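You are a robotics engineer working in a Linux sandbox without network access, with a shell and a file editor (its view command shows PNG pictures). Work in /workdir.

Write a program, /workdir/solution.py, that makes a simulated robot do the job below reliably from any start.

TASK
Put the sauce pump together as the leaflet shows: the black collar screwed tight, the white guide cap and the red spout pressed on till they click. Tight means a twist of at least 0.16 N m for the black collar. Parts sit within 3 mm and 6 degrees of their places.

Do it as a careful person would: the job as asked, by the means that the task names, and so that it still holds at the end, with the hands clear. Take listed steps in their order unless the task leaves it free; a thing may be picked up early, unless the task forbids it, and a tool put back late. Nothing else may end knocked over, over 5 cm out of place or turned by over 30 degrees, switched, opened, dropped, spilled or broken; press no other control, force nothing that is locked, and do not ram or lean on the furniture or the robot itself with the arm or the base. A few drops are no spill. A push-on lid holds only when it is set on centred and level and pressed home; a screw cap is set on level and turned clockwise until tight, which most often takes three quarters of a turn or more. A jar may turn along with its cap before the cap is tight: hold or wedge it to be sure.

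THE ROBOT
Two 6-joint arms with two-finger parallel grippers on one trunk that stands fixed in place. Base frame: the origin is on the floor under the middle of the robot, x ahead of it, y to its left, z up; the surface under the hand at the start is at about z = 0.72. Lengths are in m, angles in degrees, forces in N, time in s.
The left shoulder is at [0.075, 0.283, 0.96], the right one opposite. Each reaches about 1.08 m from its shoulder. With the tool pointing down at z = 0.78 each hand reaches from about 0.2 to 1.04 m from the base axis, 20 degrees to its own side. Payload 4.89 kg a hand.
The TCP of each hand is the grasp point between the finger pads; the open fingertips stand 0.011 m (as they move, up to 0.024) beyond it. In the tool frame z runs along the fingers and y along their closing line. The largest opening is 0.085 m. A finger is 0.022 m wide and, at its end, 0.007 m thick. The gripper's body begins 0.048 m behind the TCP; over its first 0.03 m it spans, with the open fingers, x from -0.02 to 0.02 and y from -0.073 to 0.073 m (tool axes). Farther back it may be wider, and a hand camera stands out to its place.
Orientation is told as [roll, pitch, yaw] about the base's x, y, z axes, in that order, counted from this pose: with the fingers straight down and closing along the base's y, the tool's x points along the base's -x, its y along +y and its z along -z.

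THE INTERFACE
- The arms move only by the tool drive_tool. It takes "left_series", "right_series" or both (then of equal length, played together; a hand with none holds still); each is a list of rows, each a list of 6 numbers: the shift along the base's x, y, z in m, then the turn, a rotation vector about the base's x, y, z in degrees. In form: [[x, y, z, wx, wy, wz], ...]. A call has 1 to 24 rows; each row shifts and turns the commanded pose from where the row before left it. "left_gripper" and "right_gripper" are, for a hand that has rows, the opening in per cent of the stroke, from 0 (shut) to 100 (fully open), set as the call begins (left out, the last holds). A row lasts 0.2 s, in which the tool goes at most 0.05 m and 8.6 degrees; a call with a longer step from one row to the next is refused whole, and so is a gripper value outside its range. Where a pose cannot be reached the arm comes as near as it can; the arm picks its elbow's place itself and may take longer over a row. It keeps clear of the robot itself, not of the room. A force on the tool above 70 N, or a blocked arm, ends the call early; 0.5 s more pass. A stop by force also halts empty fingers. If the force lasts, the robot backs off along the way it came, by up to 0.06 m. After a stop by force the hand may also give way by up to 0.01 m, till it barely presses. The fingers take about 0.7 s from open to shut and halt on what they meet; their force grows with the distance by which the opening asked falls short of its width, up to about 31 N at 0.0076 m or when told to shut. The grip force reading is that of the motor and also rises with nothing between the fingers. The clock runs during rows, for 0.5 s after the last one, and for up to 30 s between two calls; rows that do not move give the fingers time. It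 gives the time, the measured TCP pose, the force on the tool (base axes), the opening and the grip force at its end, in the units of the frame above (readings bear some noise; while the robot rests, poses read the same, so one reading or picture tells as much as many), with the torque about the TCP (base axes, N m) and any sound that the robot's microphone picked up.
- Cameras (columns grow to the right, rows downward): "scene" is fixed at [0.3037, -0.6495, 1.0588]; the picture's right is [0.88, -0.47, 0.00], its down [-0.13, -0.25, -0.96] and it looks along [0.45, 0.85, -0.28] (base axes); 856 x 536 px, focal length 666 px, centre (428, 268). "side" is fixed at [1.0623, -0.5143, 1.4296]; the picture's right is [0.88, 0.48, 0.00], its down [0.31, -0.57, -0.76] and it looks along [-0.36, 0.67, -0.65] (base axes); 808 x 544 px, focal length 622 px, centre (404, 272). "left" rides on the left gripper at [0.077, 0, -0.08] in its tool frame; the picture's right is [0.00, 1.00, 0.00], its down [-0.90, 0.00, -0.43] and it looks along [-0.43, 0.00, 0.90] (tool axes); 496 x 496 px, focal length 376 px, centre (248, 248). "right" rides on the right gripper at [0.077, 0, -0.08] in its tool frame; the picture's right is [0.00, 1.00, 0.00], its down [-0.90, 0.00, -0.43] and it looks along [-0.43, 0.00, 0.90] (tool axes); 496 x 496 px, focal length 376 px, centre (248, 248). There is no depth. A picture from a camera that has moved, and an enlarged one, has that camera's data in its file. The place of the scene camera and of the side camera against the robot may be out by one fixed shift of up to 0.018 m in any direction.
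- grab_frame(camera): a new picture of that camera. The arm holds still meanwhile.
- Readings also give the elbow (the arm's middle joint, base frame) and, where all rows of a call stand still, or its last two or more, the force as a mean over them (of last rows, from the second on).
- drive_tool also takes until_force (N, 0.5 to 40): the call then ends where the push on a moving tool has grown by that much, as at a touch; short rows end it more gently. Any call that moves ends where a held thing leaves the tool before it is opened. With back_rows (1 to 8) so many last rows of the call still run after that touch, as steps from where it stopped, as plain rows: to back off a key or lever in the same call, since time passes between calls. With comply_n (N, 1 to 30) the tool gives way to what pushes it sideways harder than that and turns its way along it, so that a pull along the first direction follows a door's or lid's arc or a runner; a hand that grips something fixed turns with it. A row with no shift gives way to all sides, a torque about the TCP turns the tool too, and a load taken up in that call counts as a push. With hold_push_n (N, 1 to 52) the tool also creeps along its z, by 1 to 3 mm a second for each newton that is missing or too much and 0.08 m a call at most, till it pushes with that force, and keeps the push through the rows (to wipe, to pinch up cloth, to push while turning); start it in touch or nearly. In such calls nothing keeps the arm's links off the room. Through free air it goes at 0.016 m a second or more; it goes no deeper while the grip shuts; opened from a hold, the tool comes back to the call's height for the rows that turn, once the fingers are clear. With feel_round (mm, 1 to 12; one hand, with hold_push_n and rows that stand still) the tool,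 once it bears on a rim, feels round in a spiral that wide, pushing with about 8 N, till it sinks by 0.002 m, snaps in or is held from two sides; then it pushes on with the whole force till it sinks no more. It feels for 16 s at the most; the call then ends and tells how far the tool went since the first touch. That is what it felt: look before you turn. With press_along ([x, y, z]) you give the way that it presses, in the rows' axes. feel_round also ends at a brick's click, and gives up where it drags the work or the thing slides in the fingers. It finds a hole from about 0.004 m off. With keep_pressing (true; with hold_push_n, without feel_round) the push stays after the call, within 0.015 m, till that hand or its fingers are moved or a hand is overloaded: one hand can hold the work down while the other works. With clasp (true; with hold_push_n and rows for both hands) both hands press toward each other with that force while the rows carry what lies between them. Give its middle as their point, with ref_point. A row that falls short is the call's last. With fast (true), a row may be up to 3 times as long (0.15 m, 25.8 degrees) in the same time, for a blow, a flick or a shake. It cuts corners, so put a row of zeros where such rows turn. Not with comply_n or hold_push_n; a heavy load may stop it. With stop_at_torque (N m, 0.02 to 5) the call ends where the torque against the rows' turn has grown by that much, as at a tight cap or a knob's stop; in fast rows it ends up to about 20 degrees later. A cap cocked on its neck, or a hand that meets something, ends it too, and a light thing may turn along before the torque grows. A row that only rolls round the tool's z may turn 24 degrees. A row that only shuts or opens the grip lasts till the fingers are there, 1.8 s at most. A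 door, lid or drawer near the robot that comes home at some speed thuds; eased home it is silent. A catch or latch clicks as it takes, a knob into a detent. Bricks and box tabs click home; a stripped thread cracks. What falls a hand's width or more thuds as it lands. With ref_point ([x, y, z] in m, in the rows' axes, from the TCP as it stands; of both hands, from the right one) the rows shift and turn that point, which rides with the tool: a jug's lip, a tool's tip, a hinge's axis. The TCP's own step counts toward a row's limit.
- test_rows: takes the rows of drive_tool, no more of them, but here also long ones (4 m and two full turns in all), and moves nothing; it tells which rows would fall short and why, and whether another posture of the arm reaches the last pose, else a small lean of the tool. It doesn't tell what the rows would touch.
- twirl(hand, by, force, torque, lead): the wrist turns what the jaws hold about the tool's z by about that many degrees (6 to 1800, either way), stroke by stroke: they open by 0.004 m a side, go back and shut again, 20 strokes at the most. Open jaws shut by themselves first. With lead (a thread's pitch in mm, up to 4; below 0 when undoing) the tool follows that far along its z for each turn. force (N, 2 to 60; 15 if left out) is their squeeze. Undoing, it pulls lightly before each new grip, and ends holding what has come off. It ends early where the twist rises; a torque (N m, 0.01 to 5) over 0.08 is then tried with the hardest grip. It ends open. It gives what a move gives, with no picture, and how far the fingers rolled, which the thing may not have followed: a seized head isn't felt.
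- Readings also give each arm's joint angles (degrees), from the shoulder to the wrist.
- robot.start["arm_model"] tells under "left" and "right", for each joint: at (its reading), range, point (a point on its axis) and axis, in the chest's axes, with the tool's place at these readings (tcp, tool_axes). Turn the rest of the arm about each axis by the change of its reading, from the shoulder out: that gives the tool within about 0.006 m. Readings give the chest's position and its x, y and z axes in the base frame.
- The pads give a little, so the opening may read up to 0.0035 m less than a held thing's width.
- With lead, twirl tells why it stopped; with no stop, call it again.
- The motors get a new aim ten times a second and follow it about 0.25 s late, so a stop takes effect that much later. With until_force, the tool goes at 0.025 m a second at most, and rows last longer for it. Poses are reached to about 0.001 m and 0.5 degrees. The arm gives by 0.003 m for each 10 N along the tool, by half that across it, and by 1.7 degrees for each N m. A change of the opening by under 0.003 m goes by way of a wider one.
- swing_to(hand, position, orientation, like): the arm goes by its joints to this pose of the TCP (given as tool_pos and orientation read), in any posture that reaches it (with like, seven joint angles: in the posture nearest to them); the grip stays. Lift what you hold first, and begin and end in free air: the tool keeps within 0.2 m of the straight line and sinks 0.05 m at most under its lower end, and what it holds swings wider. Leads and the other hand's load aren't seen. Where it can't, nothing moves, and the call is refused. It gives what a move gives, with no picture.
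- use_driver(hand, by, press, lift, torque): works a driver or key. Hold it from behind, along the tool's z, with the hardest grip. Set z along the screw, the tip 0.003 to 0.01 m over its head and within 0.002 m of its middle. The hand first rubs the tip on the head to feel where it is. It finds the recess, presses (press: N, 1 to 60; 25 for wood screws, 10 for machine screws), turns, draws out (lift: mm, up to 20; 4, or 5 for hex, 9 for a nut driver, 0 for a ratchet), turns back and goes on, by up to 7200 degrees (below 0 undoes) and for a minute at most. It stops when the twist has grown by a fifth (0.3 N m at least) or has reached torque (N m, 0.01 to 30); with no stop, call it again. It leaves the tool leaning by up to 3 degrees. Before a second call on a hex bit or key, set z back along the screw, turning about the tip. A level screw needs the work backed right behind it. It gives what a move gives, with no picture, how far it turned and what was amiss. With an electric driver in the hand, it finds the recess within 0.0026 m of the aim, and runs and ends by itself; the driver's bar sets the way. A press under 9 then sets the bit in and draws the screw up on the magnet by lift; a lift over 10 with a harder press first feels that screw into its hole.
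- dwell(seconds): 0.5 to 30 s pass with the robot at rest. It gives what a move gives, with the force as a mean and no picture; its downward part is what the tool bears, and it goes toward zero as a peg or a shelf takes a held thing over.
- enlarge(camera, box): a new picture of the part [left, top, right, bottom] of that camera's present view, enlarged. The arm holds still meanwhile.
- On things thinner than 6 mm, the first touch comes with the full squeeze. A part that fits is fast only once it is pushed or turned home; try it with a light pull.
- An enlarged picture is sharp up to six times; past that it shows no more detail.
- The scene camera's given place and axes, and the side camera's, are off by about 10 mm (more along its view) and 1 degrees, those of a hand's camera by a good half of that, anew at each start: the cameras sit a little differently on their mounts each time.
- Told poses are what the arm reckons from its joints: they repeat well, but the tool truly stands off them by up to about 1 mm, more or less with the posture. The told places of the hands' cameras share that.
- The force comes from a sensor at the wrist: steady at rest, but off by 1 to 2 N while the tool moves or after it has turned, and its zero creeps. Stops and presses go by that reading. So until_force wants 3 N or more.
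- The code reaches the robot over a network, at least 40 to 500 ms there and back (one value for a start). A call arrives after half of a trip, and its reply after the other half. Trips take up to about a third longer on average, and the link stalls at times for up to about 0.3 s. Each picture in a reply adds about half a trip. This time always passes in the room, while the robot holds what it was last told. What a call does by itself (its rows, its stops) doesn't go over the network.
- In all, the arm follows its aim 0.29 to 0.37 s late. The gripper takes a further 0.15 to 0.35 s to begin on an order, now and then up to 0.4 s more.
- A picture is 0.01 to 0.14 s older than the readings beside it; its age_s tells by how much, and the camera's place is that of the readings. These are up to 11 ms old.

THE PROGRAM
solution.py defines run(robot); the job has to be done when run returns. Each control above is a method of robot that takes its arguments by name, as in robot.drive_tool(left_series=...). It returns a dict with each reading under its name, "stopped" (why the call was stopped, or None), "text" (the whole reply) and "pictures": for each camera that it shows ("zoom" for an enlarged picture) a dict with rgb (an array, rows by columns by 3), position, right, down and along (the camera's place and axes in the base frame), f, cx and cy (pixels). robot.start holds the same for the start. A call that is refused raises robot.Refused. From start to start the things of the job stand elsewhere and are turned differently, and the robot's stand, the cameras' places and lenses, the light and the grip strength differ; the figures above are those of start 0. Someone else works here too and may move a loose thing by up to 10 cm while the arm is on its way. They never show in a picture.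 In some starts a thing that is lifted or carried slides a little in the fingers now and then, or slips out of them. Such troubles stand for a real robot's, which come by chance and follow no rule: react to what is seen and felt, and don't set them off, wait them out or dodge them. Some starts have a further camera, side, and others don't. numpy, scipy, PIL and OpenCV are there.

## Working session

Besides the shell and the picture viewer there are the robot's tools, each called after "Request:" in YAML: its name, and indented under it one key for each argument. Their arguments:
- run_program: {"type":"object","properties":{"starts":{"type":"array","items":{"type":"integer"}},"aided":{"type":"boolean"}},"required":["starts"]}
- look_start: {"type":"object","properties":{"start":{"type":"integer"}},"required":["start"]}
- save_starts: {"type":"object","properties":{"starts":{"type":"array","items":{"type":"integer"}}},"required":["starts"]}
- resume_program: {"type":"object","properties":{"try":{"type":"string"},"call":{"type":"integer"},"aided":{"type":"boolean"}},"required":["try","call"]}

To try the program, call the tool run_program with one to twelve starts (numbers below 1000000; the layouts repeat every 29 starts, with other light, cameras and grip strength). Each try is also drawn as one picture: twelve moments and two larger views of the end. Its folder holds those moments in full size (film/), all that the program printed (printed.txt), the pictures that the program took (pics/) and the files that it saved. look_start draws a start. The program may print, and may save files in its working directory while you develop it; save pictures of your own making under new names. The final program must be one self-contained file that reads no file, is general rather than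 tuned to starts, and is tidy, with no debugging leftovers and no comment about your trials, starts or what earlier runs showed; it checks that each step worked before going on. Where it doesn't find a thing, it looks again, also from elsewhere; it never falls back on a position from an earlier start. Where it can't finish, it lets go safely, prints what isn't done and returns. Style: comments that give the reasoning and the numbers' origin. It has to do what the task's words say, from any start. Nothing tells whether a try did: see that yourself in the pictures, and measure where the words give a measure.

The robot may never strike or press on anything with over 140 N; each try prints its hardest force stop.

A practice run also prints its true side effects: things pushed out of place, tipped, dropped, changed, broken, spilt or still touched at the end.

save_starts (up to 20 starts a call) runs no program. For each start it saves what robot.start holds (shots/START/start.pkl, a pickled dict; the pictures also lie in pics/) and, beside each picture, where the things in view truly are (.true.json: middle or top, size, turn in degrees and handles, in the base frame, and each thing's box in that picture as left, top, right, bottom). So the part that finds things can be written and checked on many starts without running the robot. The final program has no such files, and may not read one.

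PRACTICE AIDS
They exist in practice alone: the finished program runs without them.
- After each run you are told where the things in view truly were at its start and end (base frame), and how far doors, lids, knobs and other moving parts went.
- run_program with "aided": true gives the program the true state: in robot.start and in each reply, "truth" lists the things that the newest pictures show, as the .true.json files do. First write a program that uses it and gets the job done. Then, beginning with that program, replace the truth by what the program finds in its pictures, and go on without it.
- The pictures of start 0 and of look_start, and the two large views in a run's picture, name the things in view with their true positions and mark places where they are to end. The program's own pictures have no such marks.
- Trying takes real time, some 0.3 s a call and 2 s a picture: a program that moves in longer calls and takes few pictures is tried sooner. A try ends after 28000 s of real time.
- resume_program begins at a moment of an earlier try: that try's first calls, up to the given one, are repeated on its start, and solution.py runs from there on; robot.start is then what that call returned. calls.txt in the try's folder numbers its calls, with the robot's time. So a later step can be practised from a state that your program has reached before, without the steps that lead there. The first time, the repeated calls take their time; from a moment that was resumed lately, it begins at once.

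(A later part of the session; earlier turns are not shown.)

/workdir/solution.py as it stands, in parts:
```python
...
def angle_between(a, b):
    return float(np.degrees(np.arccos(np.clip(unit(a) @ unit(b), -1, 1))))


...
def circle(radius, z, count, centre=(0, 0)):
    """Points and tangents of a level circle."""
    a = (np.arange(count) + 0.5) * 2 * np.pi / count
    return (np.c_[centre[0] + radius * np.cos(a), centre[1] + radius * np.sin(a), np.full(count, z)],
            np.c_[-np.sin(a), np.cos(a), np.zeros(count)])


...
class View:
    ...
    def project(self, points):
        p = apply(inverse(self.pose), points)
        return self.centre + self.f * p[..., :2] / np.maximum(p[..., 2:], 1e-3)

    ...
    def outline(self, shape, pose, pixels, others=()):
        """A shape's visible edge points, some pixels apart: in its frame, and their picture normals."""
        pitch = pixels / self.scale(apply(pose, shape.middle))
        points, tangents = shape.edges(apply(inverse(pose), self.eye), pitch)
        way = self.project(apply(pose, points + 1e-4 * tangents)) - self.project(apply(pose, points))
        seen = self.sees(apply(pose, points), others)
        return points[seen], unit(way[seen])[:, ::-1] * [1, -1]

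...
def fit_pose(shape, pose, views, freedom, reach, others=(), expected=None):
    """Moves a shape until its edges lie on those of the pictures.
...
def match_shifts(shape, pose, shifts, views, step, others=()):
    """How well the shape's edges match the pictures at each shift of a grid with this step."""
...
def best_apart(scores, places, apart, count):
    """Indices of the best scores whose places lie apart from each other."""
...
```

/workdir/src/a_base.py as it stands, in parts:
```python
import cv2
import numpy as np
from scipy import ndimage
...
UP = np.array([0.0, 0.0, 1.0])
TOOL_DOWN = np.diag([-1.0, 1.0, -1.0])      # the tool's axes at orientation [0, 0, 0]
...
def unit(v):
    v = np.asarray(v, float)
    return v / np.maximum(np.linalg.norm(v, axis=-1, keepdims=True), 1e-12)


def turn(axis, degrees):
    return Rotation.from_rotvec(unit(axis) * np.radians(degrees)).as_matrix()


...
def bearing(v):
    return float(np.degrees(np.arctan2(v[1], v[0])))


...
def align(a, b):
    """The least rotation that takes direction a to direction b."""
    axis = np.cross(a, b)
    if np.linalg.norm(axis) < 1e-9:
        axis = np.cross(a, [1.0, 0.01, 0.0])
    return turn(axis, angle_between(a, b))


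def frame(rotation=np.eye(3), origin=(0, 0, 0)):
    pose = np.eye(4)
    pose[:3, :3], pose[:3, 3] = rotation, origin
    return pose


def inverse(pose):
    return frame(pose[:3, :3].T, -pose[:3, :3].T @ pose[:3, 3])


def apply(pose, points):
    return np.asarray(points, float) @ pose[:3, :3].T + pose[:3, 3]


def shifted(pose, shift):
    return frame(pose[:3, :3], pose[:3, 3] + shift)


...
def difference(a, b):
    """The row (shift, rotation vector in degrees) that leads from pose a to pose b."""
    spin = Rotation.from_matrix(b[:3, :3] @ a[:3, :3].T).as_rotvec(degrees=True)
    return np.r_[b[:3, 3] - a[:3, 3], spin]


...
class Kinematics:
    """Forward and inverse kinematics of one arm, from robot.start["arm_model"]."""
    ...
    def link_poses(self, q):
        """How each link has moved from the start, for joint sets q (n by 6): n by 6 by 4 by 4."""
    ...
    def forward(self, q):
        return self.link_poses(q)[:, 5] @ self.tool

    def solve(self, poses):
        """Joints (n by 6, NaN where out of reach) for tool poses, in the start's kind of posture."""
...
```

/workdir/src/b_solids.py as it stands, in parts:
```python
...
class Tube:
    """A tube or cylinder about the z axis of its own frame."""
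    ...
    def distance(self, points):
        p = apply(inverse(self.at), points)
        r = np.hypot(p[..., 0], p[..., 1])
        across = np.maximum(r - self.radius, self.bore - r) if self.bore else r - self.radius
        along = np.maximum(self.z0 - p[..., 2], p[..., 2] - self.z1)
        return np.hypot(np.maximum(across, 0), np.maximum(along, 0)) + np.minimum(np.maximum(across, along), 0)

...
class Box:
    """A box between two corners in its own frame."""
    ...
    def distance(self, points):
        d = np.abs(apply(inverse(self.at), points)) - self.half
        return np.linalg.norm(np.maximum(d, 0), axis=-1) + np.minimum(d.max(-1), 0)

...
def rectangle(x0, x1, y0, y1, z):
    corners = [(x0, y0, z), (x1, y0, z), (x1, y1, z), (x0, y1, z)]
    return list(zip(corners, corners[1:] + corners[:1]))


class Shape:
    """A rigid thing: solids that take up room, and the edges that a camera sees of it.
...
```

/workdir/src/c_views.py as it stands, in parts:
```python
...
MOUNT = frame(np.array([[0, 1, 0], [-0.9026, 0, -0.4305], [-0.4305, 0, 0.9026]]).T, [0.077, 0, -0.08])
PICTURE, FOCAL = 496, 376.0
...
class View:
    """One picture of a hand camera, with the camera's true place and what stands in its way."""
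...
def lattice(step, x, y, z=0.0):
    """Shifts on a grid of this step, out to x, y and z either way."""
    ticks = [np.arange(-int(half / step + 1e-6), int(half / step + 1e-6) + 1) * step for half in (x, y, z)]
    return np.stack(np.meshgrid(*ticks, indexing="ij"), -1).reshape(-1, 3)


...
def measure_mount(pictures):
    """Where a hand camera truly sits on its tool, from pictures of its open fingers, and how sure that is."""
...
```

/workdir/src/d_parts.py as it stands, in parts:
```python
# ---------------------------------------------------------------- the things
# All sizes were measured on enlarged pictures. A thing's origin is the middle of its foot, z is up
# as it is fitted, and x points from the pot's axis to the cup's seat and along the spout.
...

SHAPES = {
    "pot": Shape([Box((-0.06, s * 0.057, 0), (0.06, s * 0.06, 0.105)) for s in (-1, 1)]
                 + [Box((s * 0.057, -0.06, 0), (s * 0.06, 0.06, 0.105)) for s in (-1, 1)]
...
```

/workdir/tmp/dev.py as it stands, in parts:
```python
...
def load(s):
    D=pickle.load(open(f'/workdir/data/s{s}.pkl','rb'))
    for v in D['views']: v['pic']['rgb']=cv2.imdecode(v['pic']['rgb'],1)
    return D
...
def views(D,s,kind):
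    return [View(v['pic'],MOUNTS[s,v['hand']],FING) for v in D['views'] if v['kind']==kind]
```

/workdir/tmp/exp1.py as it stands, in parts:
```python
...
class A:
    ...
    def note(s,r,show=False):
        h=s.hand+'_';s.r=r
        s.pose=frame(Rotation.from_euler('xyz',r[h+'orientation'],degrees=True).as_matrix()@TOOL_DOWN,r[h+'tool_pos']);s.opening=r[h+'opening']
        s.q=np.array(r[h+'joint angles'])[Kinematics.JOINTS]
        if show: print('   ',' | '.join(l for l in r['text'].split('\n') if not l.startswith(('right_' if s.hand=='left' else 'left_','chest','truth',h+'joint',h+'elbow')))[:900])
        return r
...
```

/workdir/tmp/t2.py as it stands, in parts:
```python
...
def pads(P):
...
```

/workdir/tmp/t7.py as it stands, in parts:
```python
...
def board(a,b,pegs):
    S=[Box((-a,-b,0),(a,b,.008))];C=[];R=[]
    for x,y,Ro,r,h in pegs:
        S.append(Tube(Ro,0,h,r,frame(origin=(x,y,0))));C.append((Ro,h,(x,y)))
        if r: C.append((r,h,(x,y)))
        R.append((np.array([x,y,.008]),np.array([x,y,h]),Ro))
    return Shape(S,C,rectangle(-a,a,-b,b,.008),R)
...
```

```bash
cd /workdir
python3 - <<'E'
import re
s=open('/workdir/src/d_parts.py').read()
s=s.replace('''SHAPES = {
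''','''def board(half_x, half_y, pegs):
    """A green board with pegs, (x, y, radius, bore, height) each."""
    return Shape([Box((-half_x, -half_y, 0), (half_x, half_y, 0.008))]
                 + [Tube(radius, 0, height, bore, frame(origin=(x, y, 0))) for x, y, radius, bore, height in pegs],
                 [(r, height, (x, y)) for x, y, radius, bore, height in pegs for r in (radius, bore) if r],
                 rectangle(-half_x, half_x, -half_y, half_y, 0.008))


def leaflet():
    """A sheet that leans back by 30 degrees on a stand; its origin is the middle of its front edge."""
    slope = frame(turn([1, 0, 0], 60))
    return Shape([Box((-0.2105, 0, -0.003), (0.2105, 0.305, 0), slope), Box((-0.2105, 0, 0), (0.2105, 0.193, 0.002)),
                  Box((-0.2105, 0.15, 0), (0.2105, 0.18, 0.24))],
                 lines=[apply(slope, line) for line in rectangle(-0.2105, 0.2105, 0.001, 0.305, 0)])


TABLE = 0.72
SHAPES = {
    "leaflet": leaflet(),
    "parts board": board(0.1095, 0.1497, [(0.0656, -0.1065, 0.009, 0.006, 0.0123), (0, 0.1054, 0.0172, 0.0132, 0.018),
                                          (-0.065, 0.1053, 0.0083, 0, 0.028)]),
    "lid board": board(0.0997, 0.1497, [(0.0447, 0.0808, 0.0207, 0.0168, 0.0327)]),
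''')
s+='''

class Step(NamedTuple):
    """How a part is held and where it goes. Heights are those of its foot over the pot's."""
    width: float        # between the fingers
    grips: tuple        # heights on the part at which to grip it; only the first serves for fitting it
    period: int         # degrees after which it looks the same again, 0 if it is round
    lean: int           # how far the hand may lean against its axis while fitting it
    mate: str           # what it has to line up with
    entry: float        # where it first meets its mate
    home: float         # where the hand lets go of it
    across: float = 0   # how far from the pot's axis it belongs


STEPS = {
    "lid": Step(0.042, (0.0226,), 90, 30, "pot", 0.105, 0.0964),
    "barrel": Step(0.032, (0.117, 0.085, 0.06), 0, 30, "lid", 0.1254, 0.0235),
    "collar": Step(0.053, (0.0095,), 0, 0, "barrel", 0.1495, 0.118),
    "ball": Step(0.016, (0.008,), 0, 30, "barrel", 0.1495, 0.149),
    "spring": Step(0.0235, (0.075, 0.045), 0, 30, "barrel", 0.1495, 0.0915),
    "piston": Step(0.010, (0.062, 0.035), 0, 30, "barrel", 0.1495, 0.115),
    "cap": Step(0.039, (0.0075,), 0, 0, "piston", 0.198, 0.143),
    "ring": Step(0.024, (0.0075,), 0, 15, "piston", 0.198, 0.156),
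    "cup": Step(0.051, (0.021,), 0, 45, "pot", 0.013, 0.008, 0.109),
    "spout": Step(0.038, (0.012,), 360, 0, "piston", 0.198, 0.185),
}
'''
open('/workdir/src/d_parts.py','w').write(s)
s=open('/workdir/src/a_base.py').read()
s=s.replace('import cv2\n','from typing import NamedTuple\n\nimport cv2\n',1)
open('/workdir/src/a_base.py','w').write(s)
E
cat > src/e_arm.py <<'E'


# ---------------------------------------------------------------- one arm

class Trouble(Exception):
    """Something did not go as it should; the step is begun again after a new look."""


def fingertip(opening):
    """How far the fingertips stand beyond the TCP: they swing on 57.5 mm links, from 11 mm to 24 mm."""
    return np.sqrt(0.0575 ** 2 - (opening / 2 - 0.0057) ** 2) - 0.0327


def fingers(opening):
    """The fingers as they stand in the hand camera's way."""
    w, tip = opening / 2, fingertip(opening)
    return Shape([Box((-x, s * (w + y0), tip - z0), (x, s * (w + y1), tip - z1)) for s in (-1, 1)
                  for x, y0, y1, z0, z1 in ((0.0095, 0.002, 0.006, 0.0015, 0.04), (0.008, 0.005, 0.013, 0.012, 0.04),
                                            (0.012, 0.003, 0.032, 0.035, 0.08))])


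def hand_balls(opening, closing=None):
    """The hand as balls (x, y, z, radius) in the tool frame, with what it sweeps in closing."""
    closing = opening if closing is None else closing
    w, tip = opening / 2, fingertip(closing)
    half = [(x, y, tip - back, 0) for x in (-0.011, -0.004, 0.004, 0.011)
            for y in (closing / 2 + 0.002, w + 0.007) for back in (0, 0.006, 0.013, 0.022, 0.034)]
    half += [(x, w + 0.002, tip, 0) for x in (-0.011, 0, 0.011)]
    for s in (-1, 1):
        half += [(s * 0.003, w + 0.008, tip - 0.018, 0.005), (s * 0.002, w + 0.009, tip - 0.03, 0.007),
                 (s * 0.01, w + 0.008, tip - 0.045, 0.008), (s * 0.004, w + 0.024, tip - 0.051, 0.01),
                 (s * 0.006, 0.051 + 0.2 * w, -0.07, 0.014)]
    half += [(0, 0.015, -0.068, 0.02), (0, 0.035, -0.08, 0.02)]
    body = [(0, 0, -0.115, 0.043), (0, 0, -0.15, 0.045), (0, 0, -0.19, 0.05), (0, 0, -0.24, 0.06),
            (0.05, 0, -0.115, 0.025), (0.08, 0, -0.09, 0.027)]
    return np.vstack([half, np.multiply(half, (1, -1, 1, 1)), body])


def placed(poses, balls):
    """Balls given in the tool frame, at each of these tool poses."""
    centres = balls[:, :3] @ np.swapaxes(poses[..., :3, :3], -1, -2) + poses[..., None, :3, 3]
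    return np.concatenate([centres, np.broadcast_to(balls[:, 3:], centres.shape[:-1] + (1,))], -1)


def straight(a, b, step=0.045):
    """Poses from a (left out) to b, a row apart: at most this step and 8 degrees."""
    row = difference(a, b)
    count = int(np.ceil(max(np.linalg.norm(row[:3]) / step, np.linalg.norm(row[3:]) / 8, 0.1)))
    return [frame(Rotation.from_rotvec(row[3:] * share, degrees=True).as_matrix() @ a[:3, :3],
                  a[:3, 3] + row[:3] * share) for share in np.arange(1, count + 1) / count]


class Arm:
    def __init__(self, robot, hand):
        self.robot, self.hand = robot, hand
        self.kinematics = Kinematics(robot.start, hand)
        self.mount = MOUNT
        self.load = None        # the name of the part in the fingers
        self.held = None        # and its pose in the tool frame
        self.note(robot.start)

    def note(self, reply):
        def read(key):
            return np.array(reply[f"{self.hand}_{key}"])

        axes = Rotation.from_euler("xyz", read("orientation"), degrees=True).as_matrix() @ TOOL_DOWN
        self.pose = frame(axes, read("tool_pos"))
        self.joints = read("joint angles")[Kinematics.JOINTS]
        self.opening, self.force, self.torque = float(read("opening")), read("ft_force"), read("torque")
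        self.reply = reply
        return reply

    def drive(self, rows, opening=None, **options):
        """Sends the rows. Tells whether a stop that the options ask for ended them; other stops are trouble."""
        if opening is not None:
            options[f"{self.hand}_gripper"] = float(np.clip(opening / 0.085, 0, 1) * 100)
        for first in range(0, len(rows), 24):
            options[f"{self.hand}_series"] = np.array(rows[first:first + 24], float).tolist()
            stopped = self.note(self.robot.drive_tool(**options))["stopped"]
            if self.load and self.opening < STEPS[self.load].width - 0.005:
                name, self.load = self.load, None
                raise Trouble(f"the {name} slipped out of the fingers")
            if stopped and "as was asked" in stopped:
                return True
            if stopped:
                raise Trouble(f"the {self.hand} hand stopped: {stopped}")
        return False

    def follow(self, poses, **options):
        return self.drive([difference(a, b) for a, b in zip([self.pose] + poses, poses)], **options)

    def move(self, goal, step=0.045, **options):
        return self.follow(straight(self.pose, goal, step), **options)

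    def touch(self, goal, force=5):
        """Goes slowly to the goal, and tells whether it met something on the way."""
        return self.move(goal, 0.005, until_force=force)

    def settle(self, goal):
        """Takes out most of the millimetre by which a move may miss its goal."""
        for _ in range(3):
            miss = difference(self.pose, goal)
            if np.linalg.norm(miss[:3]) < 0.0003 and np.linalg.norm(miss[3:]) < 0.25:
                break
            self.move(goal, 0.01)

    def open_to(self, opening):
        self.drive([np.zeros(6)], opening)

    def release(self, opening):
        self.load = None
        self.open_to(opening)

    def look(self, around=None, margin=0.012):
        """A view of the hand's camera: all of it, or enlarged around some points."""
        blockers = [(fingers(self.opening), np.eye(4))]
        if around is None:
            return View(self.robot.grab_frame(camera=self.hand)["pictures"][self.hand], self.mount, blockers)
        p = apply(inverse(self.pose @ self.mount), around)
        depth = np.maximum(p[:, 2:], 0.03)
        uv = np.clip(PICTURE / 2 + FOCAL * p[:, :2] / depth, 0, PICTURE)
        # An enlarged picture is sharp down to a sixth of the whole.
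        side = int(np.clip(np.ptp(uv, axis=0).max() + 2 * FOCAL * margin / depth.mean(), PICTURE / 6 + 1, PICTURE))
        left, top = (int(x) for x in np.clip((uv.max(0) + uv.min(0) - side) / 2, 0, PICTURE - side))
        reply = self.robot.enlarge(camera=self.hand, box=[left, top, left + side, top + side])
        return View(reply["pictures"]["zoom"], self.mount, blockers)

    def calibrate(self):
        """Finds the camera's true place on the hand from the wide open fingers; tells how sure that is."""
        half = PICTURE // 2
        self.mount, share = measure_mount([self.robot.enlarge(camera=self.hand, box=[left, half, left + half, PICTURE])
                                           ["pictures"]["zoom"] for left in (0, half)])
        return share

    def facing(self, position, lean=0, roll=0):
        """The tool pose at this position that leans away from the shoulder, with the camera rolled from that side."""
        outward = turn(UP, bearing(np.array(position) - self.kinematics.base))
        return frame(outward @ turn([0, 1, 0], -lean) @ turn(UP, roll) @ TOOL_DOWN, position)

    def joint_points(self, joints):
        """Where the shoulder, the elbow and the wrist's joints are (n by 5 by 3)."""
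        moved = self.kinematics.link_poses(joints)[:, 1:]
        return np.einsum("njab,jb->nja", moved[..., :3, :3], self.kinematics.points[1:]) + moved[..., :3, 3]

    def balls(self, poses, joints, hand):
        """The hand's balls at these tool poses, with more for the wrist and the forearm."""
        p = self.joint_points(joints)
        centres = np.stack([p[:, 2], p[:, 3], 0.25 * p[:, 1] + 0.75 * p[:, 2], 0.5 * p[:, 1] + 0.5 * p[:, 2]], 1)
        return np.concatenate([placed(poses, hand), np.dstack([centres, np.full(centres.shape[:2], 0.065)])], 1)

    def body(self):
        """The arm as it stands, as a shape in the base frame, for the other arm to keep clear of."""
        p = list(self.joint_points(self.joints)[0]) + [apply(self.pose, (0, 0, 0.02))]
        return Shape([Tube(0.08, -0.03, np.linalg.norm(b - a) + 0.03, at=frame(align(UP, b - a), a))
                      for a, b in zip(p, p[1:])] + [Tube(0.11, -0.13, -0.05, at=self.pose)])
E
cat > src/f_plan.py <<'E'


# ---------------------------------------------------------------- planning

TRUNK = (Shape([Box((-0.3, -0.3, 0), (0.17, 0.3, 1.05))]), np.eye(4))
OVER_PARTS = TABLE + 0.15       # the tallest loose part, the barrel on a board, reaches 0.134
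HOVER = 0.06                    # how far back from a part the hand stands to look at it
TURNS = np.arange(0, 360, 15)


def clearance(balls, things):
    """The least gap between each set of balls (... by n by 4) and the table or the things, (shape, pose) each."""
    centres, radii = balls[..., :3], balls[..., 3]
    gaps = centres[..., 2] - TABLE - radii
    for shape, pose in things:
        near = np.linalg.norm(centres - apply(pose, shape.middle), axis=-1) - radii < shape.extent + 0.03
        if near.any():
            gaps[near] = np.minimum(gaps[near], shape.distance(apply(inverse(pose), centres[near])) - radii[near])
    return gaps.min(-1)


def load_balls(name, held):
    """A held part as balls in the tool frame."""
    shape = SHAPES[name]
    step = max(0.006, shape.extent / 8)
    points = shape.middle + lattice(step, *np.ptp(shape.corners, axis=0) / 2)
    points = np.vstack([points[shape.distance(points) < step / 2], shape.corners])
    return np.c_[apply(held, points), np.zeros(len(points))]


def route(arm, goal, things, opening):
    """Poses from where the arm is to the goal: up, across by its joints, and down, clear of the things."""
    kinematics = arm.kinematics
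    hand = hand_balls(max(opening, arm.opening), min(opening, arm.opening))
    if arm.load:
        hand = np.vstack([hand, load_balls(arm.load, arm.held)])

    def lowest(poses):
        balls = placed(poses, hand)
        return (balls[..., 2] - balls[..., 3]).min(-1)

    def raised(pose, level):
        # Out at the end of its reach the arm has to draw in as it rises.
        inward = unit((kinematics.base - pose[:3, 3]) * [1, 1, 0])
        pose = shifted(pose, UP * max(0, level - lowest(pose)))
        options = np.array([shifted(pose, inward * way) for way in np.arange(0, 0.25, 0.01)])
        return options[np.argmax(kinematics.margin(kinematics.solve(options)) > 2)]

    def is_clear(path):
        poses = np.array([arm.pose] + [p for a, b in zip([arm.pose] + path, path) for p in straight(a, b, 0.012)])
        joints = kinematics.solve(poses)
        if kinematics.margin(joints[1:]).min() < 0 or np.abs(np.diff(joints, axis=0)).max() > 30:
            return False
        gaps = clearance(arm.balls(poses, joints, hand), things)
        # 15 mm of room on the way; near its ends no more can be had than the ends themselves have.
        wanted = [gaps[end] - 0.002 + 0.05 * np.linalg.norm(poses[:, :3, 3] - poses[end, :3, 3], axis=1) for end in (0, -1)]
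        return bool(np.all(gaps > np.minimum(0.015, np.minimum(*wanted))))

    row = difference(arm.pose, goal)
    if np.linalg.norm(row[:2]) < 0.03 and np.linalg.norm(row[3:]) < 20 and is_clear(straight(arm.pose, goal)):
        return straight(arm.pose, goal)
    for level in OVER_PARTS + np.arange(0, 0.3, 0.03):
        a, b = raised(arm.pose, level), raised(goal, level)
        ends = kinematics.solve([a, b])
        if np.isfinite(ends).all():
            fine = kinematics.forward(np.linspace(ends[0], ends[1], 200))
            rows = np.array([difference(p, q) for p, q in zip(fine, fine[1:])])
            used = np.cumsum(np.maximum(np.linalg.norm(rows[:, :3], axis=1) / 0.04, np.linalg.norm(rows[:, 3:], axis=1) / 7.2))
            across = list(fine[1:-1][np.diff(np.floor(used)) > 0])
            stations = [arm.pose, a] + across + [b, goal]
            path = [pose for p, q in zip(stations, stations[1:]) for pose in straight(p, q)]
            if lowest(fine).min() > OVER_PARTS - 0.01 and is_clear(path):
                return path
    raise Trouble(f"the {arm.hand} arm has no free way")


def holds(name):
    """The ways to hold a part, best first: a cost, whether it serves for fitting, and the part's pose in the tool."""
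    step, found = STEPS[name], []
    for height in step.grips:
        for lean in (0, -15, 15, -30, 30, -45, 45, -60, 60, -90, 90):
            for depth in (0.014, 0.01, 0.0075, 0.0055, 0.004):
                # A leaning hand reaches a low part only with the lower corner of its pads.
                aside = np.sign(lean) * 1.5 * max(0, 0.0075 - depth)
                contact = frame(turn([0, 1, 0], lean) @ TOOL_DOWN, (aside, 0, fingertip(step.width) - depth))
                found.append((abs(lean) / 15 + 150 * (0.014 - depth), height == step.grips[0] and abs(lean) <= step.lean,
                              contact @ frame(origin=-UP * height)))
    return sorted(found, key=lambda hold: hold[0])


def spun(pose, degrees):
    """The pose turned about its own z by each of these angles."""
    return np.array([pose @ frame(turn(UP, angle)) for angle in degrees])


def rate(arm, tools, shifts, hand, things):
    """The cost of each tool pose, infinite if it cannot be had, and its joints.

    shifts (n by k by 3) lead from the poses to others on the way there, which have to be free too."""
    poses = np.repeat(tools[:, None], shifts.shape[1] + 1, 1)
    poses[:, 1:, :3, 3] += shifts
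    joints = arm.kinematics.solve(poses).reshape(len(tools), -1, 6)
    margin = arm.kinematics.margin(joints.reshape(-1, 6)).reshape(len(tools), -1).min(1)
    costs, able = np.full(len(tools), np.inf), margin > 3
    if able.any():
        balls = arm.balls(poses[able].reshape(-1, 4, 4), joints[able].reshape(-1, 6), hand)
        gaps = clearance(balls, things).reshape(able.sum(), -1)
        # The fingertips may end just over the surface; on the way there, 6 mm all round is ample.
        crowding = 600 * np.maximum(0.006 - gaps[:, 1:].min(1), 0)
        costs[able] = np.where(gaps.min(1) > 0.0012, crowding + np.maximum(20 - margin[able], 0) / 10, np.inf)
    return costs, np.nan_to_num(joints[:, 0])


def rate_picks(arm, name, tools, pose, spare, things):
    """Rates tool poses for gripping a part, coming along the fingers with them this much wider than it."""
    width = STEPS[name].width
    hand = hand_balls(width + spare, width)
    shifts = -tools[:, None, :3, 2] * np.array([0.004, 0.015, 0.035, HOVER, 0])[:, None]
    shifts[:, -1] = UP * 0.02
    costs, joints = rate(arm, tools, shifts, hand, things)
    costs[clearance(placed(tools, hand), [(SHAPES[name], pose)]) < 0.0008] = np.inf
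    return costs, joints


def rate_places(arm, name, tools, rise, things):
    """Rates tool poses for letting go of a part, coming straight down from this far above."""
    width = STEPS[name].width
    shifts = np.tile(np.outer([0.004, 0.02, rise / 2, rise], UP), (len(tools), 1, 1))
    return rate(arm, tools, shifts, hand_balls(width + 0.01, width), things)


def effort(a, b):
    """The cost of going from one set of joints to another."""
    return np.abs(a - b).max(-1) / 240
E
```

```text
(no output)
```

```bash
cd /workdir; cat > src/h_job.py <<'E'


# ---------------------------------------------------------------- the job

LOOK = 0.055        # a part is halted this far over its mate, so that the camera sees both
STAGING = 3.0       # the cost of setting a part down on the way, to grip it anew
PARK = {"left": (0.42, 0.42, 1.1), "right": (0.42, -0.42, 1.1)}


class Plan(NamedTuple):
    cost: float
    arm: Arm
    tool: np.ndarray
    opening: float
    direct: bool


def back_off(tool, way):
    return tool @ frame(origin=(0, 0, -way))


class Job:
    def __init__(self, robot):
        self.robot = robot
        self.arms = [Arm(robot, "left"), Arm(robot, "right")]
        self.poses = {}         # where each thing is, but for the one in a hand
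        self.fitted = []

    # -------- moving about

    def things(self, *without):
        return [(SHAPES[name], pose) for name, pose in self.poses.items() if name not in without]

    def other(self, arm):
        return self.arms[arm is self.arms[0]]

    def obstacles(self, arm, *without):
        """What an arm has to keep clear of while the other one is parked."""
        other = self.other(arm)
        return self.things(*without) + [TRUNK, (other.body(other.facing(PARK[other.hand])), np.eye(4))]

    def go(self, arm, goal, opening=None):
        things = self.things() + [TRUNK, (self.other(arm).body(self.other(arm).pose), np.eye(4))]
        arm.follow(route(arm, goal, things, arm.opening if opening is None else opening), opening=opening)
        if np.linalg.norm(difference(arm.pose, goal)[:3]) > 0.005:
            raise Trouble(f"the {arm.hand} hand fell short of its goal")

    def park(self, arm):
        if np.linalg.norm(arm.pose[:3, 3] - PARK[arm.hand]) > 0.01:
            self.go(arm, arm.facing(PARK[arm.hand]))

    def travel(self, arm, goal, opening=None):
        self.park(self.other(arm))
        self.go(arm, goal, opening)

    # -------- choosing grips and places

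    def home(self, name):
        step = STEPS[name]
        return self.poses["pot"] @ frame(origin=(step.across, 0, step.home))

    def spots(self, name):
        """Level places with room around them, well within the left arm's reach, to set a part down on."""
        tops = height_map(self.things(name))
        radius = min(np.ptp(SHAPES[name].corners[:, 1]) / 2, 0.05)
        size = int(2 * (radius + 0.012) / CELL) + 1
        level = ndimage.maximum_filter(tops, size) == ndimage.minimum_filter(tops, size)
        room = ndimage.distance_transform_edt(tops < 0.009) * CELL - radius
        # The table is known to be there between the things that stand on it.
        table = np.zeros(tops.shape, np.uint8)
        paint(table, np.vstack([apply(self.poses[n], SHAPES[n].corners) for n in ("pot", "parts board", "lid board")
                                if n in self.poses]), 1)
        fit = level & (room > 0.025) & (ndimage.distance_transform_edt(table) * CELL > radius + 0.02)
        places = np.c_[CELLS[fit], TABLE + tops[fit]]
        reach = np.linalg.norm((places - self.arms[0].kinematics.base)[:, :2], axis=1)
        way = np.linalg.norm(places - self.poses["pot"][:3, 3], axis=1) + np.linalg.norm(places - self.poses[name][:3, 3], axis=1)
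        scores = np.minimum(room[fit], 0.07) - np.maximum(np.abs(reach - 0.62) - 0.2, 0) - 0.03 * way
        return [frame(origin=places[k]) for k in best_apart(scores, places, 0.08, 5)]

    def plan(self, name):
        """The cheapest way to pick a part up so that it can be fitted, or else be set down upright."""
        step, pose = STEPS[name], self.poses[name]
        spins = bearing(pose[2, :3]) + TURNS        # the first of them has the fingers close level
        alike = (TURNS[:, None] - TURNS) % (step.period or 15) == 0
        spots, best = self.spots(name), None
        choices = [(cost + STAGING * (not direct), direct, held, arm) for cost, fits, held in holds(name)
                   for direct in {fits, False} for arm in self.arms]
        things = {arm: self.obstacles(arm, name) for arm in self.arms}
        for cost, direct, held, arm in sorted(choices, key=lambda choice: choice[0]):
            if best and cost >= best.cost - 0.5:
                break
            tools = spun(pose, spins) @ inverse(held)
            wide, joints = rate_picks(arm, name, tools, pose, 0.016, things[arm])
            picks = np.minimum(wide, rate_picks(arm, name, tools, pose, 0.008, things[arm])[0] + 1.5)
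            if not np.isfinite(picks).any():
                continue
            for target in [self.home(name)] if direct else spots:
                rise = step.entry - step.home + LOOK if direct else HOVER
                places, ends = rate_places(arm, name, spun(target, spins) @ inverse(held), rise, things[arm])
                onward = np.where(alike | (not direct), places + effort(joints[:, None], ends), np.inf).min(1)
                total = cost + picks + effort(arm.joints, joints) + onward
                k = np.argmin(total)
                if np.isfinite(total[k]):
                    if not best or total[k] < best.cost:
                        best = Plan(total[k], arm, tools[k], step.width + (0.016 if picks[k] == wide[k] else 0.008), direct)
                    break
        if not best:
            raise Trouble(f"no hand can get at the {name}")
        return best

    def choose_place(self, arm, targets, period, rise):
        """Of these poses for the held part, turned by any multiple of the period, the one that suits the arm best."""
        for target in targets:
            poses = spun(target, np.arange(0, 360, period))
            costs, joints = rate_places(arm, arm.load, poses @ inverse(arm.held), rise, self.obstacles(arm))
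            if np.isfinite(costs).any():
                return poses[np.argmin(costs + effort(arm.joints, joints))]
        raise Trouble(f"the {arm.hand} hand cannot put the {arm.load} down")

    # -------- measuring

    def measure(self, arm, name, pose, freedom, span, around=None):
        """The pose of a thing as an enlarged picture shows it, and the share of its edges that bear it out."""
        shape = SHAPES[name]
        others = self.things(name) + ([(SHAPES[arm.load], arm.pose @ arm.held)] if arm.load not in (None, name) else [])
        view = arm.look(apply(pose, shape.corners) if around is None else around, span + 0.006)
        return refit(name, pose, [view], freedom, span, others)

    def measure_load(self, arm):
        pose, share = self.measure(arm, arm.load, arm.pose @ arm.held, [0.003, 0.003, 0.002, 4, 4, 2], 0.004)
        arm.held = inverse(arm.pose) @ pose

    # -------- handling

    def pick(self, name):
        plan = self.plan(name)
        for _ in range(4):
            arm = plan.arm
            self.travel(arm, back_off(plan.tool, HOVER), plan.opening)
            self.poses[name], share = self.measure(arm, name, self.poses[name], [0.004, 0.004, 0.001, 2, 2, 3], 0.005)
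            plan = self.plan(name)
            row = difference(arm.pose, back_off(plan.tool, HOVER))
            if plan.arm is arm and np.linalg.norm(row[:3]) < 0.02 and np.linalg.norm(row[3:]) < 25:
                break
        else:
            raise Trouble(f"found no steady grip for the {name}")
        arm.move(back_off(plan.tool, 0.045), opening=plan.opening)
        if arm.touch(plan.tool):
            arm.move(back_off(arm.pose, HOVER))
            raise Trouble(f"the fingers met something on their way to the {name}")
        arm.settle(plan.tool)
        width = STEPS[name].width
        arm.open_to(width - 0.008)
        if abs(arm.opening - width) > 0.004:
            arm.open_to(plan.opening)
            arm.move(back_off(arm.pose, HOVER))
            raise Trouble(f"the fingers missed the {name}")
        arm.load, arm.held = name, inverse(arm.pose) @ self.poses.pop(name)
        arm.held[:3, 3] -= [0, apply(arm.held, UP * STEPS[name].grips[0])[1], 0]
        arm.move(shifted(arm.pose, UP * 0.02), 0.007)
        return arm, plan.direct

    def let_go(self, arm):
        name = arm.load
        self.poses[name] = arm.pose @ arm.held
        arm.release(STEPS[name].width + 0.01)
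        arm.move(shifted(arm.pose, UP * HOVER), 0.015)

    def set_down(self, arm, spots):
        pose = self.choose_place(arm, spots, 15, HOVER)
        self.travel(arm, shifted(pose, UP * 0.03) @ inverse(arm.held))
        self.measure_load(arm)
        arm.move(shifted(pose, UP * 0.012) @ inverse(arm.held))
        arm.touch(shifted(pose, -UP * 0.004) @ inverse(arm.held), 3)
        self.let_go(arm)

    def fetch(self, name):
        for _ in range(3):
            spots = self.spots(name)
            arm, direct = self.pick(name)
            if direct:
                return arm
            self.set_down(arm, spots)
        raise Trouble(f"the {name} cannot be held the right way")

    def offer(self, arm):
        """Brings the held part to just over its mate; returns its pose at home."""
        name = arm.load
        step = STEPS[name]
        over = step.entry - step.home
        pose = self.choose_place(arm, [self.home(name)], step.period or 15, over + LOOK)
        self.travel(arm, shifted(pose, UP * (over + LOOK)) @ inverse(arm.held))
        spin = inverse(self.home(name)) @ pose
        mate = step.mate
        tilt = 3 if mate == "piston" else 0.1
        around = None if mate in ("pot", "lid") else apply(self.poses[mate], SHAPES[mate].corners) * [1, 1, 0] + UP * np.maximum(apply(self.poses[mate], SHAPES[mate].corners)[:, 2:], TABLE + 0.13)
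        self.poses[mate], share = self.measure(arm, mate, self.poses[mate], [0.003, 0.003, 0.003 if mate == "piston" else 0.0005, tilt, tilt, 2], 0.004, around)
        self.measure_load(arm)
        pose = self.home(name) @ spin
        if mate != "pot":
            pose[:2, 3] = apply(self.poses[mate], UP * SHAPES[mate].corners[:, 2].max())[:2]
        above = shifted(pose, UP * (over + 0.005)) @ inverse(arm.held)
        arm.move(above, 0.02)
        arm.settle(above)
        return pose
E
cat > src/g_scene.py <<'E'


# ---------------------------------------------------------------- finding things

CELL = 0.004
CELLS = np.stack(np.meshgrid(np.arange(0.25, 1.3, CELL), np.arange(-0.55, 0.8, CELL), indexing="ij"), -1)


def paint(chart, points, value):
    """Fills the outline of these points, as seen from above, on a chart of the table."""
    cells = np.round((points[:, :2] - CELLS[0, 0]) / CELL).astype(np.int32)
    cv2.fillConvexPoly(chart, cv2.convexHull(np.ascontiguousarray(cells[:, ::-1])), value)


def height_map(things):
    """A chart of how high the things reach over the table."""
    tops = np.zeros(CELLS.shape[:2], np.float32)
    solids = [apply(pose, solid.corners()) for shape, pose in things for solid in shape.solids]
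    for corners in sorted(solids, key=lambda corners: corners[:, 2].max()):
        paint(tops, corners, float(corners[:, 2].max() - TABLE))
    return tops


def refit(name, pose, views, freedom, span, others):
    shape = SHAPES[name]
    shifts = lattice(span / 6, span, span)
    start = shifted(pose, shifts[np.argmax(match_shifts(shape, pose, shifts, views, span / 6, others))])
    return fit_pose(shape, start, views, freedom, 0.0012, others, pose)
E
python3 - <<'E'
s=open('/workdir/src/e_arm.py').read()
s=s.replace('''    def body(self):
        """The arm as it stands, as a shape in the base frame, for the other arm to keep clear of."""
        p = list(self.joint_points(self.joints)[0]) + [apply(self.pose, (0, 0, 0.02))]''','''    def body(self, pose):
        """The arm with its tool at this pose, as a shape in the base frame for the other arm to keep clear of."""
        p = list(self.joint_points(self.kinematics.solve(pose))[0]) + [apply(pose, (0, 0, -0.01))]''').replace("[Tube(0.11, -0.13, -0.05, at=self.pose)]","[Tube(0.11, -0.13, -0.05, at=pose)]")
open('/workdir/src/e_arm.py','w').write(s)
E
cat > tmp/devkit.py <<'E'

# ======== development only
import pickle,time
np.set_printoptions(precision=2,suppress=True,linewidth=200)
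NAMES={'sauce pot':'pot','square pot lid':'lid','pump barrel':'barrel','drip cup':'cup','valve ball':'ball','return spring':'spring','blue piston':'piston','yellow portion ring':'ring','black collar':'collar','white guide cap':'cap','red spout':'spout','pump parts board':'parts board','pot lid board':'lid board','leaflet':'leaflet'}
def truth_pose(t):
    n=NAMES[t['name']]
    R=turn(UP,t['yaw']-(90 if n in('pot','spout') else 0));off={'pot':(.04,0,0),'spout':(.049,0,0),'leaflet':(0,.0965,0)}.get(n,(0,0,0))
    return frame(R,np.r_[t['centre'][:2],t['foot_top_z'][0]]-R@off)
def draw(view,things,others=(),up=1):
    im=cv2.resize(np.ascontiguousarray(view.rgb[...,::-1]),None,fx=up,fy=up,interpolation=cv2.INTER_CUBIC)
    for shape,pose in things:
        p,n=view.outline(shape,pose,6/up,[o for o in others if o[0] is not shape])
        for u in view.project(apply(pose,p)): cv2.circle(im,tuple(int(round((x*up-0.5)*16)) for x in u),12,(255,0,255),-1,cv2.LINE_AA,4)
    return im
class Logged:
    def __init__(s,robot): s.robot=robot;s.start=robot.start;s.Refused=robot.Refused;s.n=0;s.verbose=False;s.t=0
    def __getattr__(s,k):
        f=getattr(s.robot,k)
        def call(**a):
            r=f(**a);s.n+=1;s.t=r.get('t',s.t)
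            if k in('drive_tool','twirl','dwell'):
                h='right' if 'right_series' in a or a.get('hand')=='right' else 'left'
                extra={x:y for x,y in r.items() if not x.startswith(('left_','right_','chest','left joints','right joints')) and x not in('t','text','truth','pictures') and y}
                if s.verbose or extra: print('  #%d t%.0f %s'%(s.n,r['t'],k),h[0],r[h+'_tool_pos'],'F',r.get(h+'_mean force',r[h+'_ft_force']),'T',r[h+'_torque'],'o',r[h+'_opening'],{x:(y[:y.find(';')][-60:] if x=='stopped' and 'was asked' in y else y) for x,y in extra.items()})
            return r
        return call
E
cat > tmp/exp2.py <<'E'
_refit=refit;COUNT=[0]
def refit(name,pose,views,freedom,span,others):
    p,share=_refit(name,pose,views,freedom,span,others);COUNT[0]+=1
    print('fit %d %s share %.2f moved'%(COUNT[0],name,share),difference(pose,p)*[1e3,1e3,1e3,1,1,1],'at',(p[:3,3]*1000).round(1))
    cv2.imwrite('f%03d_%s.jpg'%(COUNT[0],name),draw(views[0],[(SHAPES[name],p)],others))
    return p,share
def save(job,tag):
    pickle.dump(dict(model=MODEL,mounts=[a.mount for a in job.arms],poses=job.poses,loads=[(a.load,a.held) for a in job.arms]),open(tag+'.pkl','wb'));print('== saved',tag,'after call',job.robot.n)
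def seat(job,arm,pose,force=5,extra=.004):
    name=arm.load
    hit=arm.touch(shifted(pose,-UP*extra)@inverse(arm.held),force)
    print(name,'hit',hit,'z',round((arm.pose@arm.held)[2,3]-job.poses['pot'][2,3],4))
def run(robot):
    global MODEL
    MODEL={k:robot.start[k] for k in('arm_model','chest axes','chest position')}
    robot=Logged(robot);job=Job(robot)
    job.poses={NAMES[t['name']]:truth_pose(t) for t in robot.start['truth'] if t['name'] in NAMES}
    job.poses['leaflet']=truth_pose({'name': 'leaflet', 'centre': [1.12, 0.223, 0.853], 'yaw': -94.0, 'foot_top_z': [0.72, 0.985]})
    for a in job.arms: print(a.calibrate())
    for name in('lid','barrel'):
        arm=job.fetch(name);pose=job.offer(arm);seat(job,arm,pose);job.let_go(arm)
    arm=job.fetch('collar');pose=job.offer(arm);robot.verbose=True;seat(job,arm,pose,extra=.012);robot.dwell(seconds=.5);robot.grab_frame(camera='left')
    save(job,'collar')
    r=robot.twirl(hand='left',by=720,force=25,torque=0.25,lead=2);print(r['text']);arm.note(r);robot.grab_frame(camera='left')
E
cat src/*.py tmp/devkit.py tmp/exp2.py > solution.py; python3 -c "import solution"; cat > tmp/tp.py <<'E'
exec(open('/workdir/solution.py').read())
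class R: pass
r=R();r.start=pickle.load(open('/workdir/shots/0/start.pkl','rb'))
job=Job(r);D=pickle.load(open('/workdir/data/s0.pkl','rb'))
job.poses={NAMES[n]:truth_pose(t) for n,t in D['truth'].items() if n in NAMES}
for n in STEPS:
    t=time.time();p=job.plan(n);t1=time.time();h=inverse(p.tool)@job.poses[n]
    path=route(p.arm,back_off(p.tool,HOVER),job.obstacles(p.arm),p.opening)
    print(n,'%.2f'%p.cost,p.arm.hand,p.direct,'lean %.0f'%angle_between(-p.tool[:3,2],job.poses[n][:3,2]),p.tool[:3,3]*1000,p.opening,len(path),'%.2fs %.2fs'%(t1-t,time.time()-t1))
    job.poses[n]=job.home(n)
E
python3 tmp/tp.py
```

```text
lid 0.84 left True lean 0 [715.   450.   763.33] 0.058 9 0.22s 0.05s
barrel 0.83 left True lean 0 [666.   342.   858.87] 0.048 6 0.22s 0.05s
collar 4.29 right False lean 0 [ 888.   -157.    750.91] 0.069 10 0.71s 0.06s
ball 2.81 right True lean 15 [899.73 -55.14 757.41] 0.032 10 1.41s 0.06s
spring 0.80 left True lean 0 [ 766.   -128.    813.48] 0.0395 17 0.24s 0.06s
piston 3.41 left False lean 0 [ 724.  -146.   800.8] 0.026000000000000002 16 3.35s 0.07s
cap 1.63 left True lean 0 [718.   -63.   753.12] 0.055 15 0.50s 0.06s
ring 7.29 right False lean 15 [961.8  -39.09 748.62] 0.04 12 0.97s 0.06s
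cup 0.86 left True lean 0 [943.   337.   748.28] 0.067 23 0.11s 0.05s
spout 1.73 left True lean 0 [ 704.54 -215.5   745.24] 0.054 20 0.32s 0.04s
```

Request:
run_program:
  starts: [0]
  aided: true

```text
start 0: the program ran to its end; ended at 185 s after 79 calls; force stops 0; side effects: none; picture: runs/010_start0/film.png
truly, at the start (base frame, m): sauce pot middle [0.823, 0.162, 0.772], turned 72.0 degrees; square pot lid middle [0.715, 0.45, 0.742], turned 178.0 degrees; pump barrel middle [0.666, 0.342, 0.791], turned -65.0 degrees; drip cup middle [0.943, 0.337, 0.735], turned -97.0 degrees; valve ball middle [0.9, -0.055, 0.736], turned 73.0 degrees; return spring middle [0.766, -0.128, 0.77], turned -16.0 degrees; blue piston middle [0.724, -0.146, 0.769], turned -87.0 degrees; yellow portion ring middle [0.962, -0.039, 0.727], turned 85.0 degrees; black collar middle [0.888, -0.157, 0.737], turned 59.0 degrees; white guide cap middle [0.718, -0.063, 0.734], turned 100.0 degrees; red spout middle [0.667, -0.247, 0.733], turned -50.0 degrees; pump parts board middle [0.75, -0.085, 0.734], turned -90.0 degrees; pot lid board middle [0.75, 0.395, 0.736], turned -90.0 degrees; sauce board middle [0.755, -0.19, 0.614], turned -90.0 degrees
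truly, at the end (base frame, m): sauce pot middle [0.823, 0.162, 0.772], turned 72.0 degrees; square pot lid middle [0.785, 0.174, 0.831], turned 162.0 degrees; pump barrel middle [0.785, 0.174, 0.807], turned -78.0 degrees; drip cup middle [0.943, 0.337, 0.735], turned -97.0 degrees; valve ball middle [0.9, -0.055, 0.736], turned 73.0 degrees; return spring middle [0.766, -0.128, 0.77], turned -16.0 degrees; blue piston middle [0.724, -0.146, 0.769], turned -87.0 degrees; yellow portion ring middle [0.962, -0.039, 0.727], turned 85.0 degrees; black collar middle [0.785, 0.174, 0.847], turned 26.0 degrees; white guide cap middle [0.718, -0.063, 0.734], turned 100.0 degrees; red spout middle [0.667, -0.247, 0.733], turned -50.0 degrees; pot lid board middle [0.75, 0.395, 0.736], turned -90.0 degrees; pump parts board middle [0.75, -0.085, 0.734], turned -90.0 degrees; leaflet middle [1.12, 0.223, 0.853], turned -94.0 degrees; sauce board middle [0.755, -0.19, 0.614], turned -90.0 degrees
0.0313 {'stopped': 'hand): the force on the tool changed by as much as was asked', 'stopped in row 23 (left hand)': "the force on the tool changed by as much as was asked; the commanded pose now lies on the row's line, as far along as the tool got"}
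barrel hit True z 0.0231
fit 7 collar share 0.62 moved [ 0.   -0.32  0.28 -0.18  0.8  -0.  ] at [ 888.  -157.3  728.3]
fit 8 collar share 0.62 moved [ 0.64  0.65 -0.3  -0.44  0.93  0.  ] at [646.7 255.2 750.9]
  #54 t96 drive_tool r [0.6448, 0.2533, 0.7432] F [0.2, -1.2, 1.3] T [0.14, 0.0, -0.01] o 0.0541 {'stopped': 'hand): the force on the tool changed by as much as was asked', 'stopped in row 4 (right hand)': "the force on the tool changed by as much as was asked; the commanded pose now lies on the row's line, as far along as the tool got"}
fit 9 collar share 0.65 moved [-1.04 -0.94 -0.2  -0.23  0.49  0.  ] at [644.8 253.5 719.3]
fit 10 barrel share 0.63 moved [-0.12 -0.18  0.21  0.01  0.02 -0.  ] at [785.3 173.4 743.3]
fit 11 collar share 0.61 moved [ 0.27 -0.91  0.18  0.14 -0.36 -0.  ] at [784.8 172.5 924.2]
  #75 t129 drive_tool l [0.7847, 0.1747, 0.8689] F [0.8, -0.6, 1.7] T [0.07, 0.06, -0.02] o 0.0532 {'stopped': 'hand): the force on the tool changed by as much as was asked', 'stopped in row 9 (left hand)': "the force on the tool changed by as much as was asked; the commanded pose now lies on the row's line, as far along as the tool got"}
collar hit True z 0.1236
  #76 t130 dwell l [0.7847, 0.1747, 0.8689] F [0.48, -0.35, 1.52] T [0.07, 0.04, -0.01] o 0.0532 {}
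== saved collar after call 77
  #78 t184 twirl l [0.7848, 0.1737, 0.8647] F [0.26, -0.07, 0.6] T [0.03, 0.0, 0.02] o 0.066 {'fingers rolled': 720.0, 'strokes': 5}
t: 184.5
left_tool_pos: [0.7848, 0.1737, 0.8647]
left_orientation: [-0.4, -0.2, -84.3]
left_ft_force: [0.1, 0.1, 0.6]
left_mean force: [0.26, -0.07, 0.6]
left_torque: [0.03, 0.0, 0.02]
left_opening: 0.066
left_finger_force: 0.0
left_joint angles: [8.6, 44.1, 0.0, 69.6, 113.3, 89.7, -75.8]
left_elbow: [0.3519, 0.3689, 1.2648]
right_tool_pos: [0.4203, -0.4203, 1.0998]
right_orientation: [-0.3, -0.1, -0.1]
right_ft_force: [0.5, 3.7, -0.3]
right_mean force: [0.53, 3.79, -0.11]
right_torque: [-0.47, 0.08, 0.01]
right_opening: 0.0627
right_finger_force: 0.2
right_joint angles: [-21.7, -21.8, 0.0, 113.7, 92.1, 90.2, -21.6]
right_elbow: [-0.084, -0.3551, 1.3549]
chest position: [0.0001, 0.0, 0.96]
chest axes: [[1.0, 0.0, 0.0], [0.0, 1.0, 0.0], [0.0, 0.0, 1.0]]
fingers rolled: 720.0
strokes: 5
```

```bash
cd /workdir; cat > tmp/build.py <<'E'
import sys,glob,base64
s=''.join(open(f).read() for f in sorted(glob.glob('/workdir/src/*.py')))
if len(sys.argv)>1:
    s+=open('/workdir/tmp/devkit.py').read()
    if len(sys.argv)>2: s+='\nimport base64\nSTATE=pickle.loads(base64.b64decode(%r))\n'%base64.b64encode(open(sys.argv[2],'rb').read()).decode()
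    s+=open(sys.argv[1]).read()
open('/workdir/solution.py','w').write(s);compile(s,'solution.py','exec')
E
cat >> tmp/devkit.py <<'E'
_refit=refit;COUNT=[0]
def refit(name,pose,views,freedom,span,others):
    p,share=_refit(name,pose,views,freedom,span,others);COUNT[0]+=1
    print('fit %d %s share %.2f moved'%(COUNT[0],name,share),difference(pose,p)*[1e3,1e3,1e3,1,1,1],'at',(p[:3,3]*1000).round(1))
    cv2.imwrite('f%03d_%s.jpg'%(COUNT[0],name),draw(views[0],[(SHAPES[name],p)],others))
    return p,share
def save(job,tag):
    pickle.dump(dict(model=MODEL,mounts=[a.mount for a in job.arms],poses=job.poses,loads=[(a.load,a.held) for a in job.arms],fitted=job.fitted),open(tag+'.pkl','wb'));print('== saved',tag,'after call',job.robot.n)
def restore(robot,n):
    global MODEL
    MODEL=STATE['model'];robot=Logged(robot);robot.n=n
    robot.start={**MODEL,**robot.start}
    if 'right_tool_pos' not in robot.start or 'left_tool_pos' not in robot.start: robot.start={**MODEL,**robot.dwell(seconds=.5)}
    job=Job(robot);job.poses=STATE['poses'];job.fitted=STATE.get('fitted',[])
    for a,m,(l,h) in zip(job.arms,STATE['mounts'],STATE['loads']): a.mount,a.load,a.held=m,l,h
    return robot,job
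E
sed -i "s/and x not in('t','text','truth','pictures') and y}/and x not in('t','text','truth','pictures') and not x.startswith('stopped in') and y}/" tmp/devkit.py
cat > tmp/exp3.py <<'E'
def seat(job,arm,pose,force=5,extra=.004):
    name=arm.load
    hit=arm.touch(shifted(pose,-UP*extra)@inverse(arm.held),force)
    print(name,'hit',hit,'z',round((arm.pose@arm.held)[2,3]-job.poses['pot'][2,3],4))
def run(robot):
    robot,job=restore(robot,78);arm=job.arms[0];robot.verbose=True
    for i in range(3):
        r=robot.twirl(hand='left',by=360,force=25,torque=0.25,lead=2.5);arm.note(r);robot.grab_frame(camera='left')
        if r['fingers rolled']<350: break
    print(r['text'][-500:])
    arm.load=None;arm.move(shifted(arm.pose,UP*.06));robot.verbose=False
    job.poses['collar']=job.measure(arm,'collar',job.home('collar'),[.002,.002,.003,1,1,1],.002)[0]
    save(job,'a')
    for name in('ball','spring'):
        arm=job.fetch(name)
        if name=='spring': arm.look(apply(arm.pose@arm.held,SHAPES[name].corners))
        pose=job.offer(arm);robot.verbose=True;seat(job,arm,pose,extra=0);job.let_go(arm);robot.verbose=False
        job.poses[name]=shifted(job.home('barrel'),UP*.006)
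        # look down the bore
        eye=job.home('barrel')[:3,3]+UP*.126;t=arm.facing(eye+UP*.04);t=shifted(t,(eye-apply(t,arm.mount[:3,3]))*[1,1,0]);job.travel(arm,t);arm.look(eye[None]-UP*.01,.02)
        save(job,name)
E
python3 tmp/build.py tmp/exp3.py runs/010_start0/collar.pkl; grep -n twirl runs/010_start0/calls.txt
```

```text
78:78 184.5 s twirl
```

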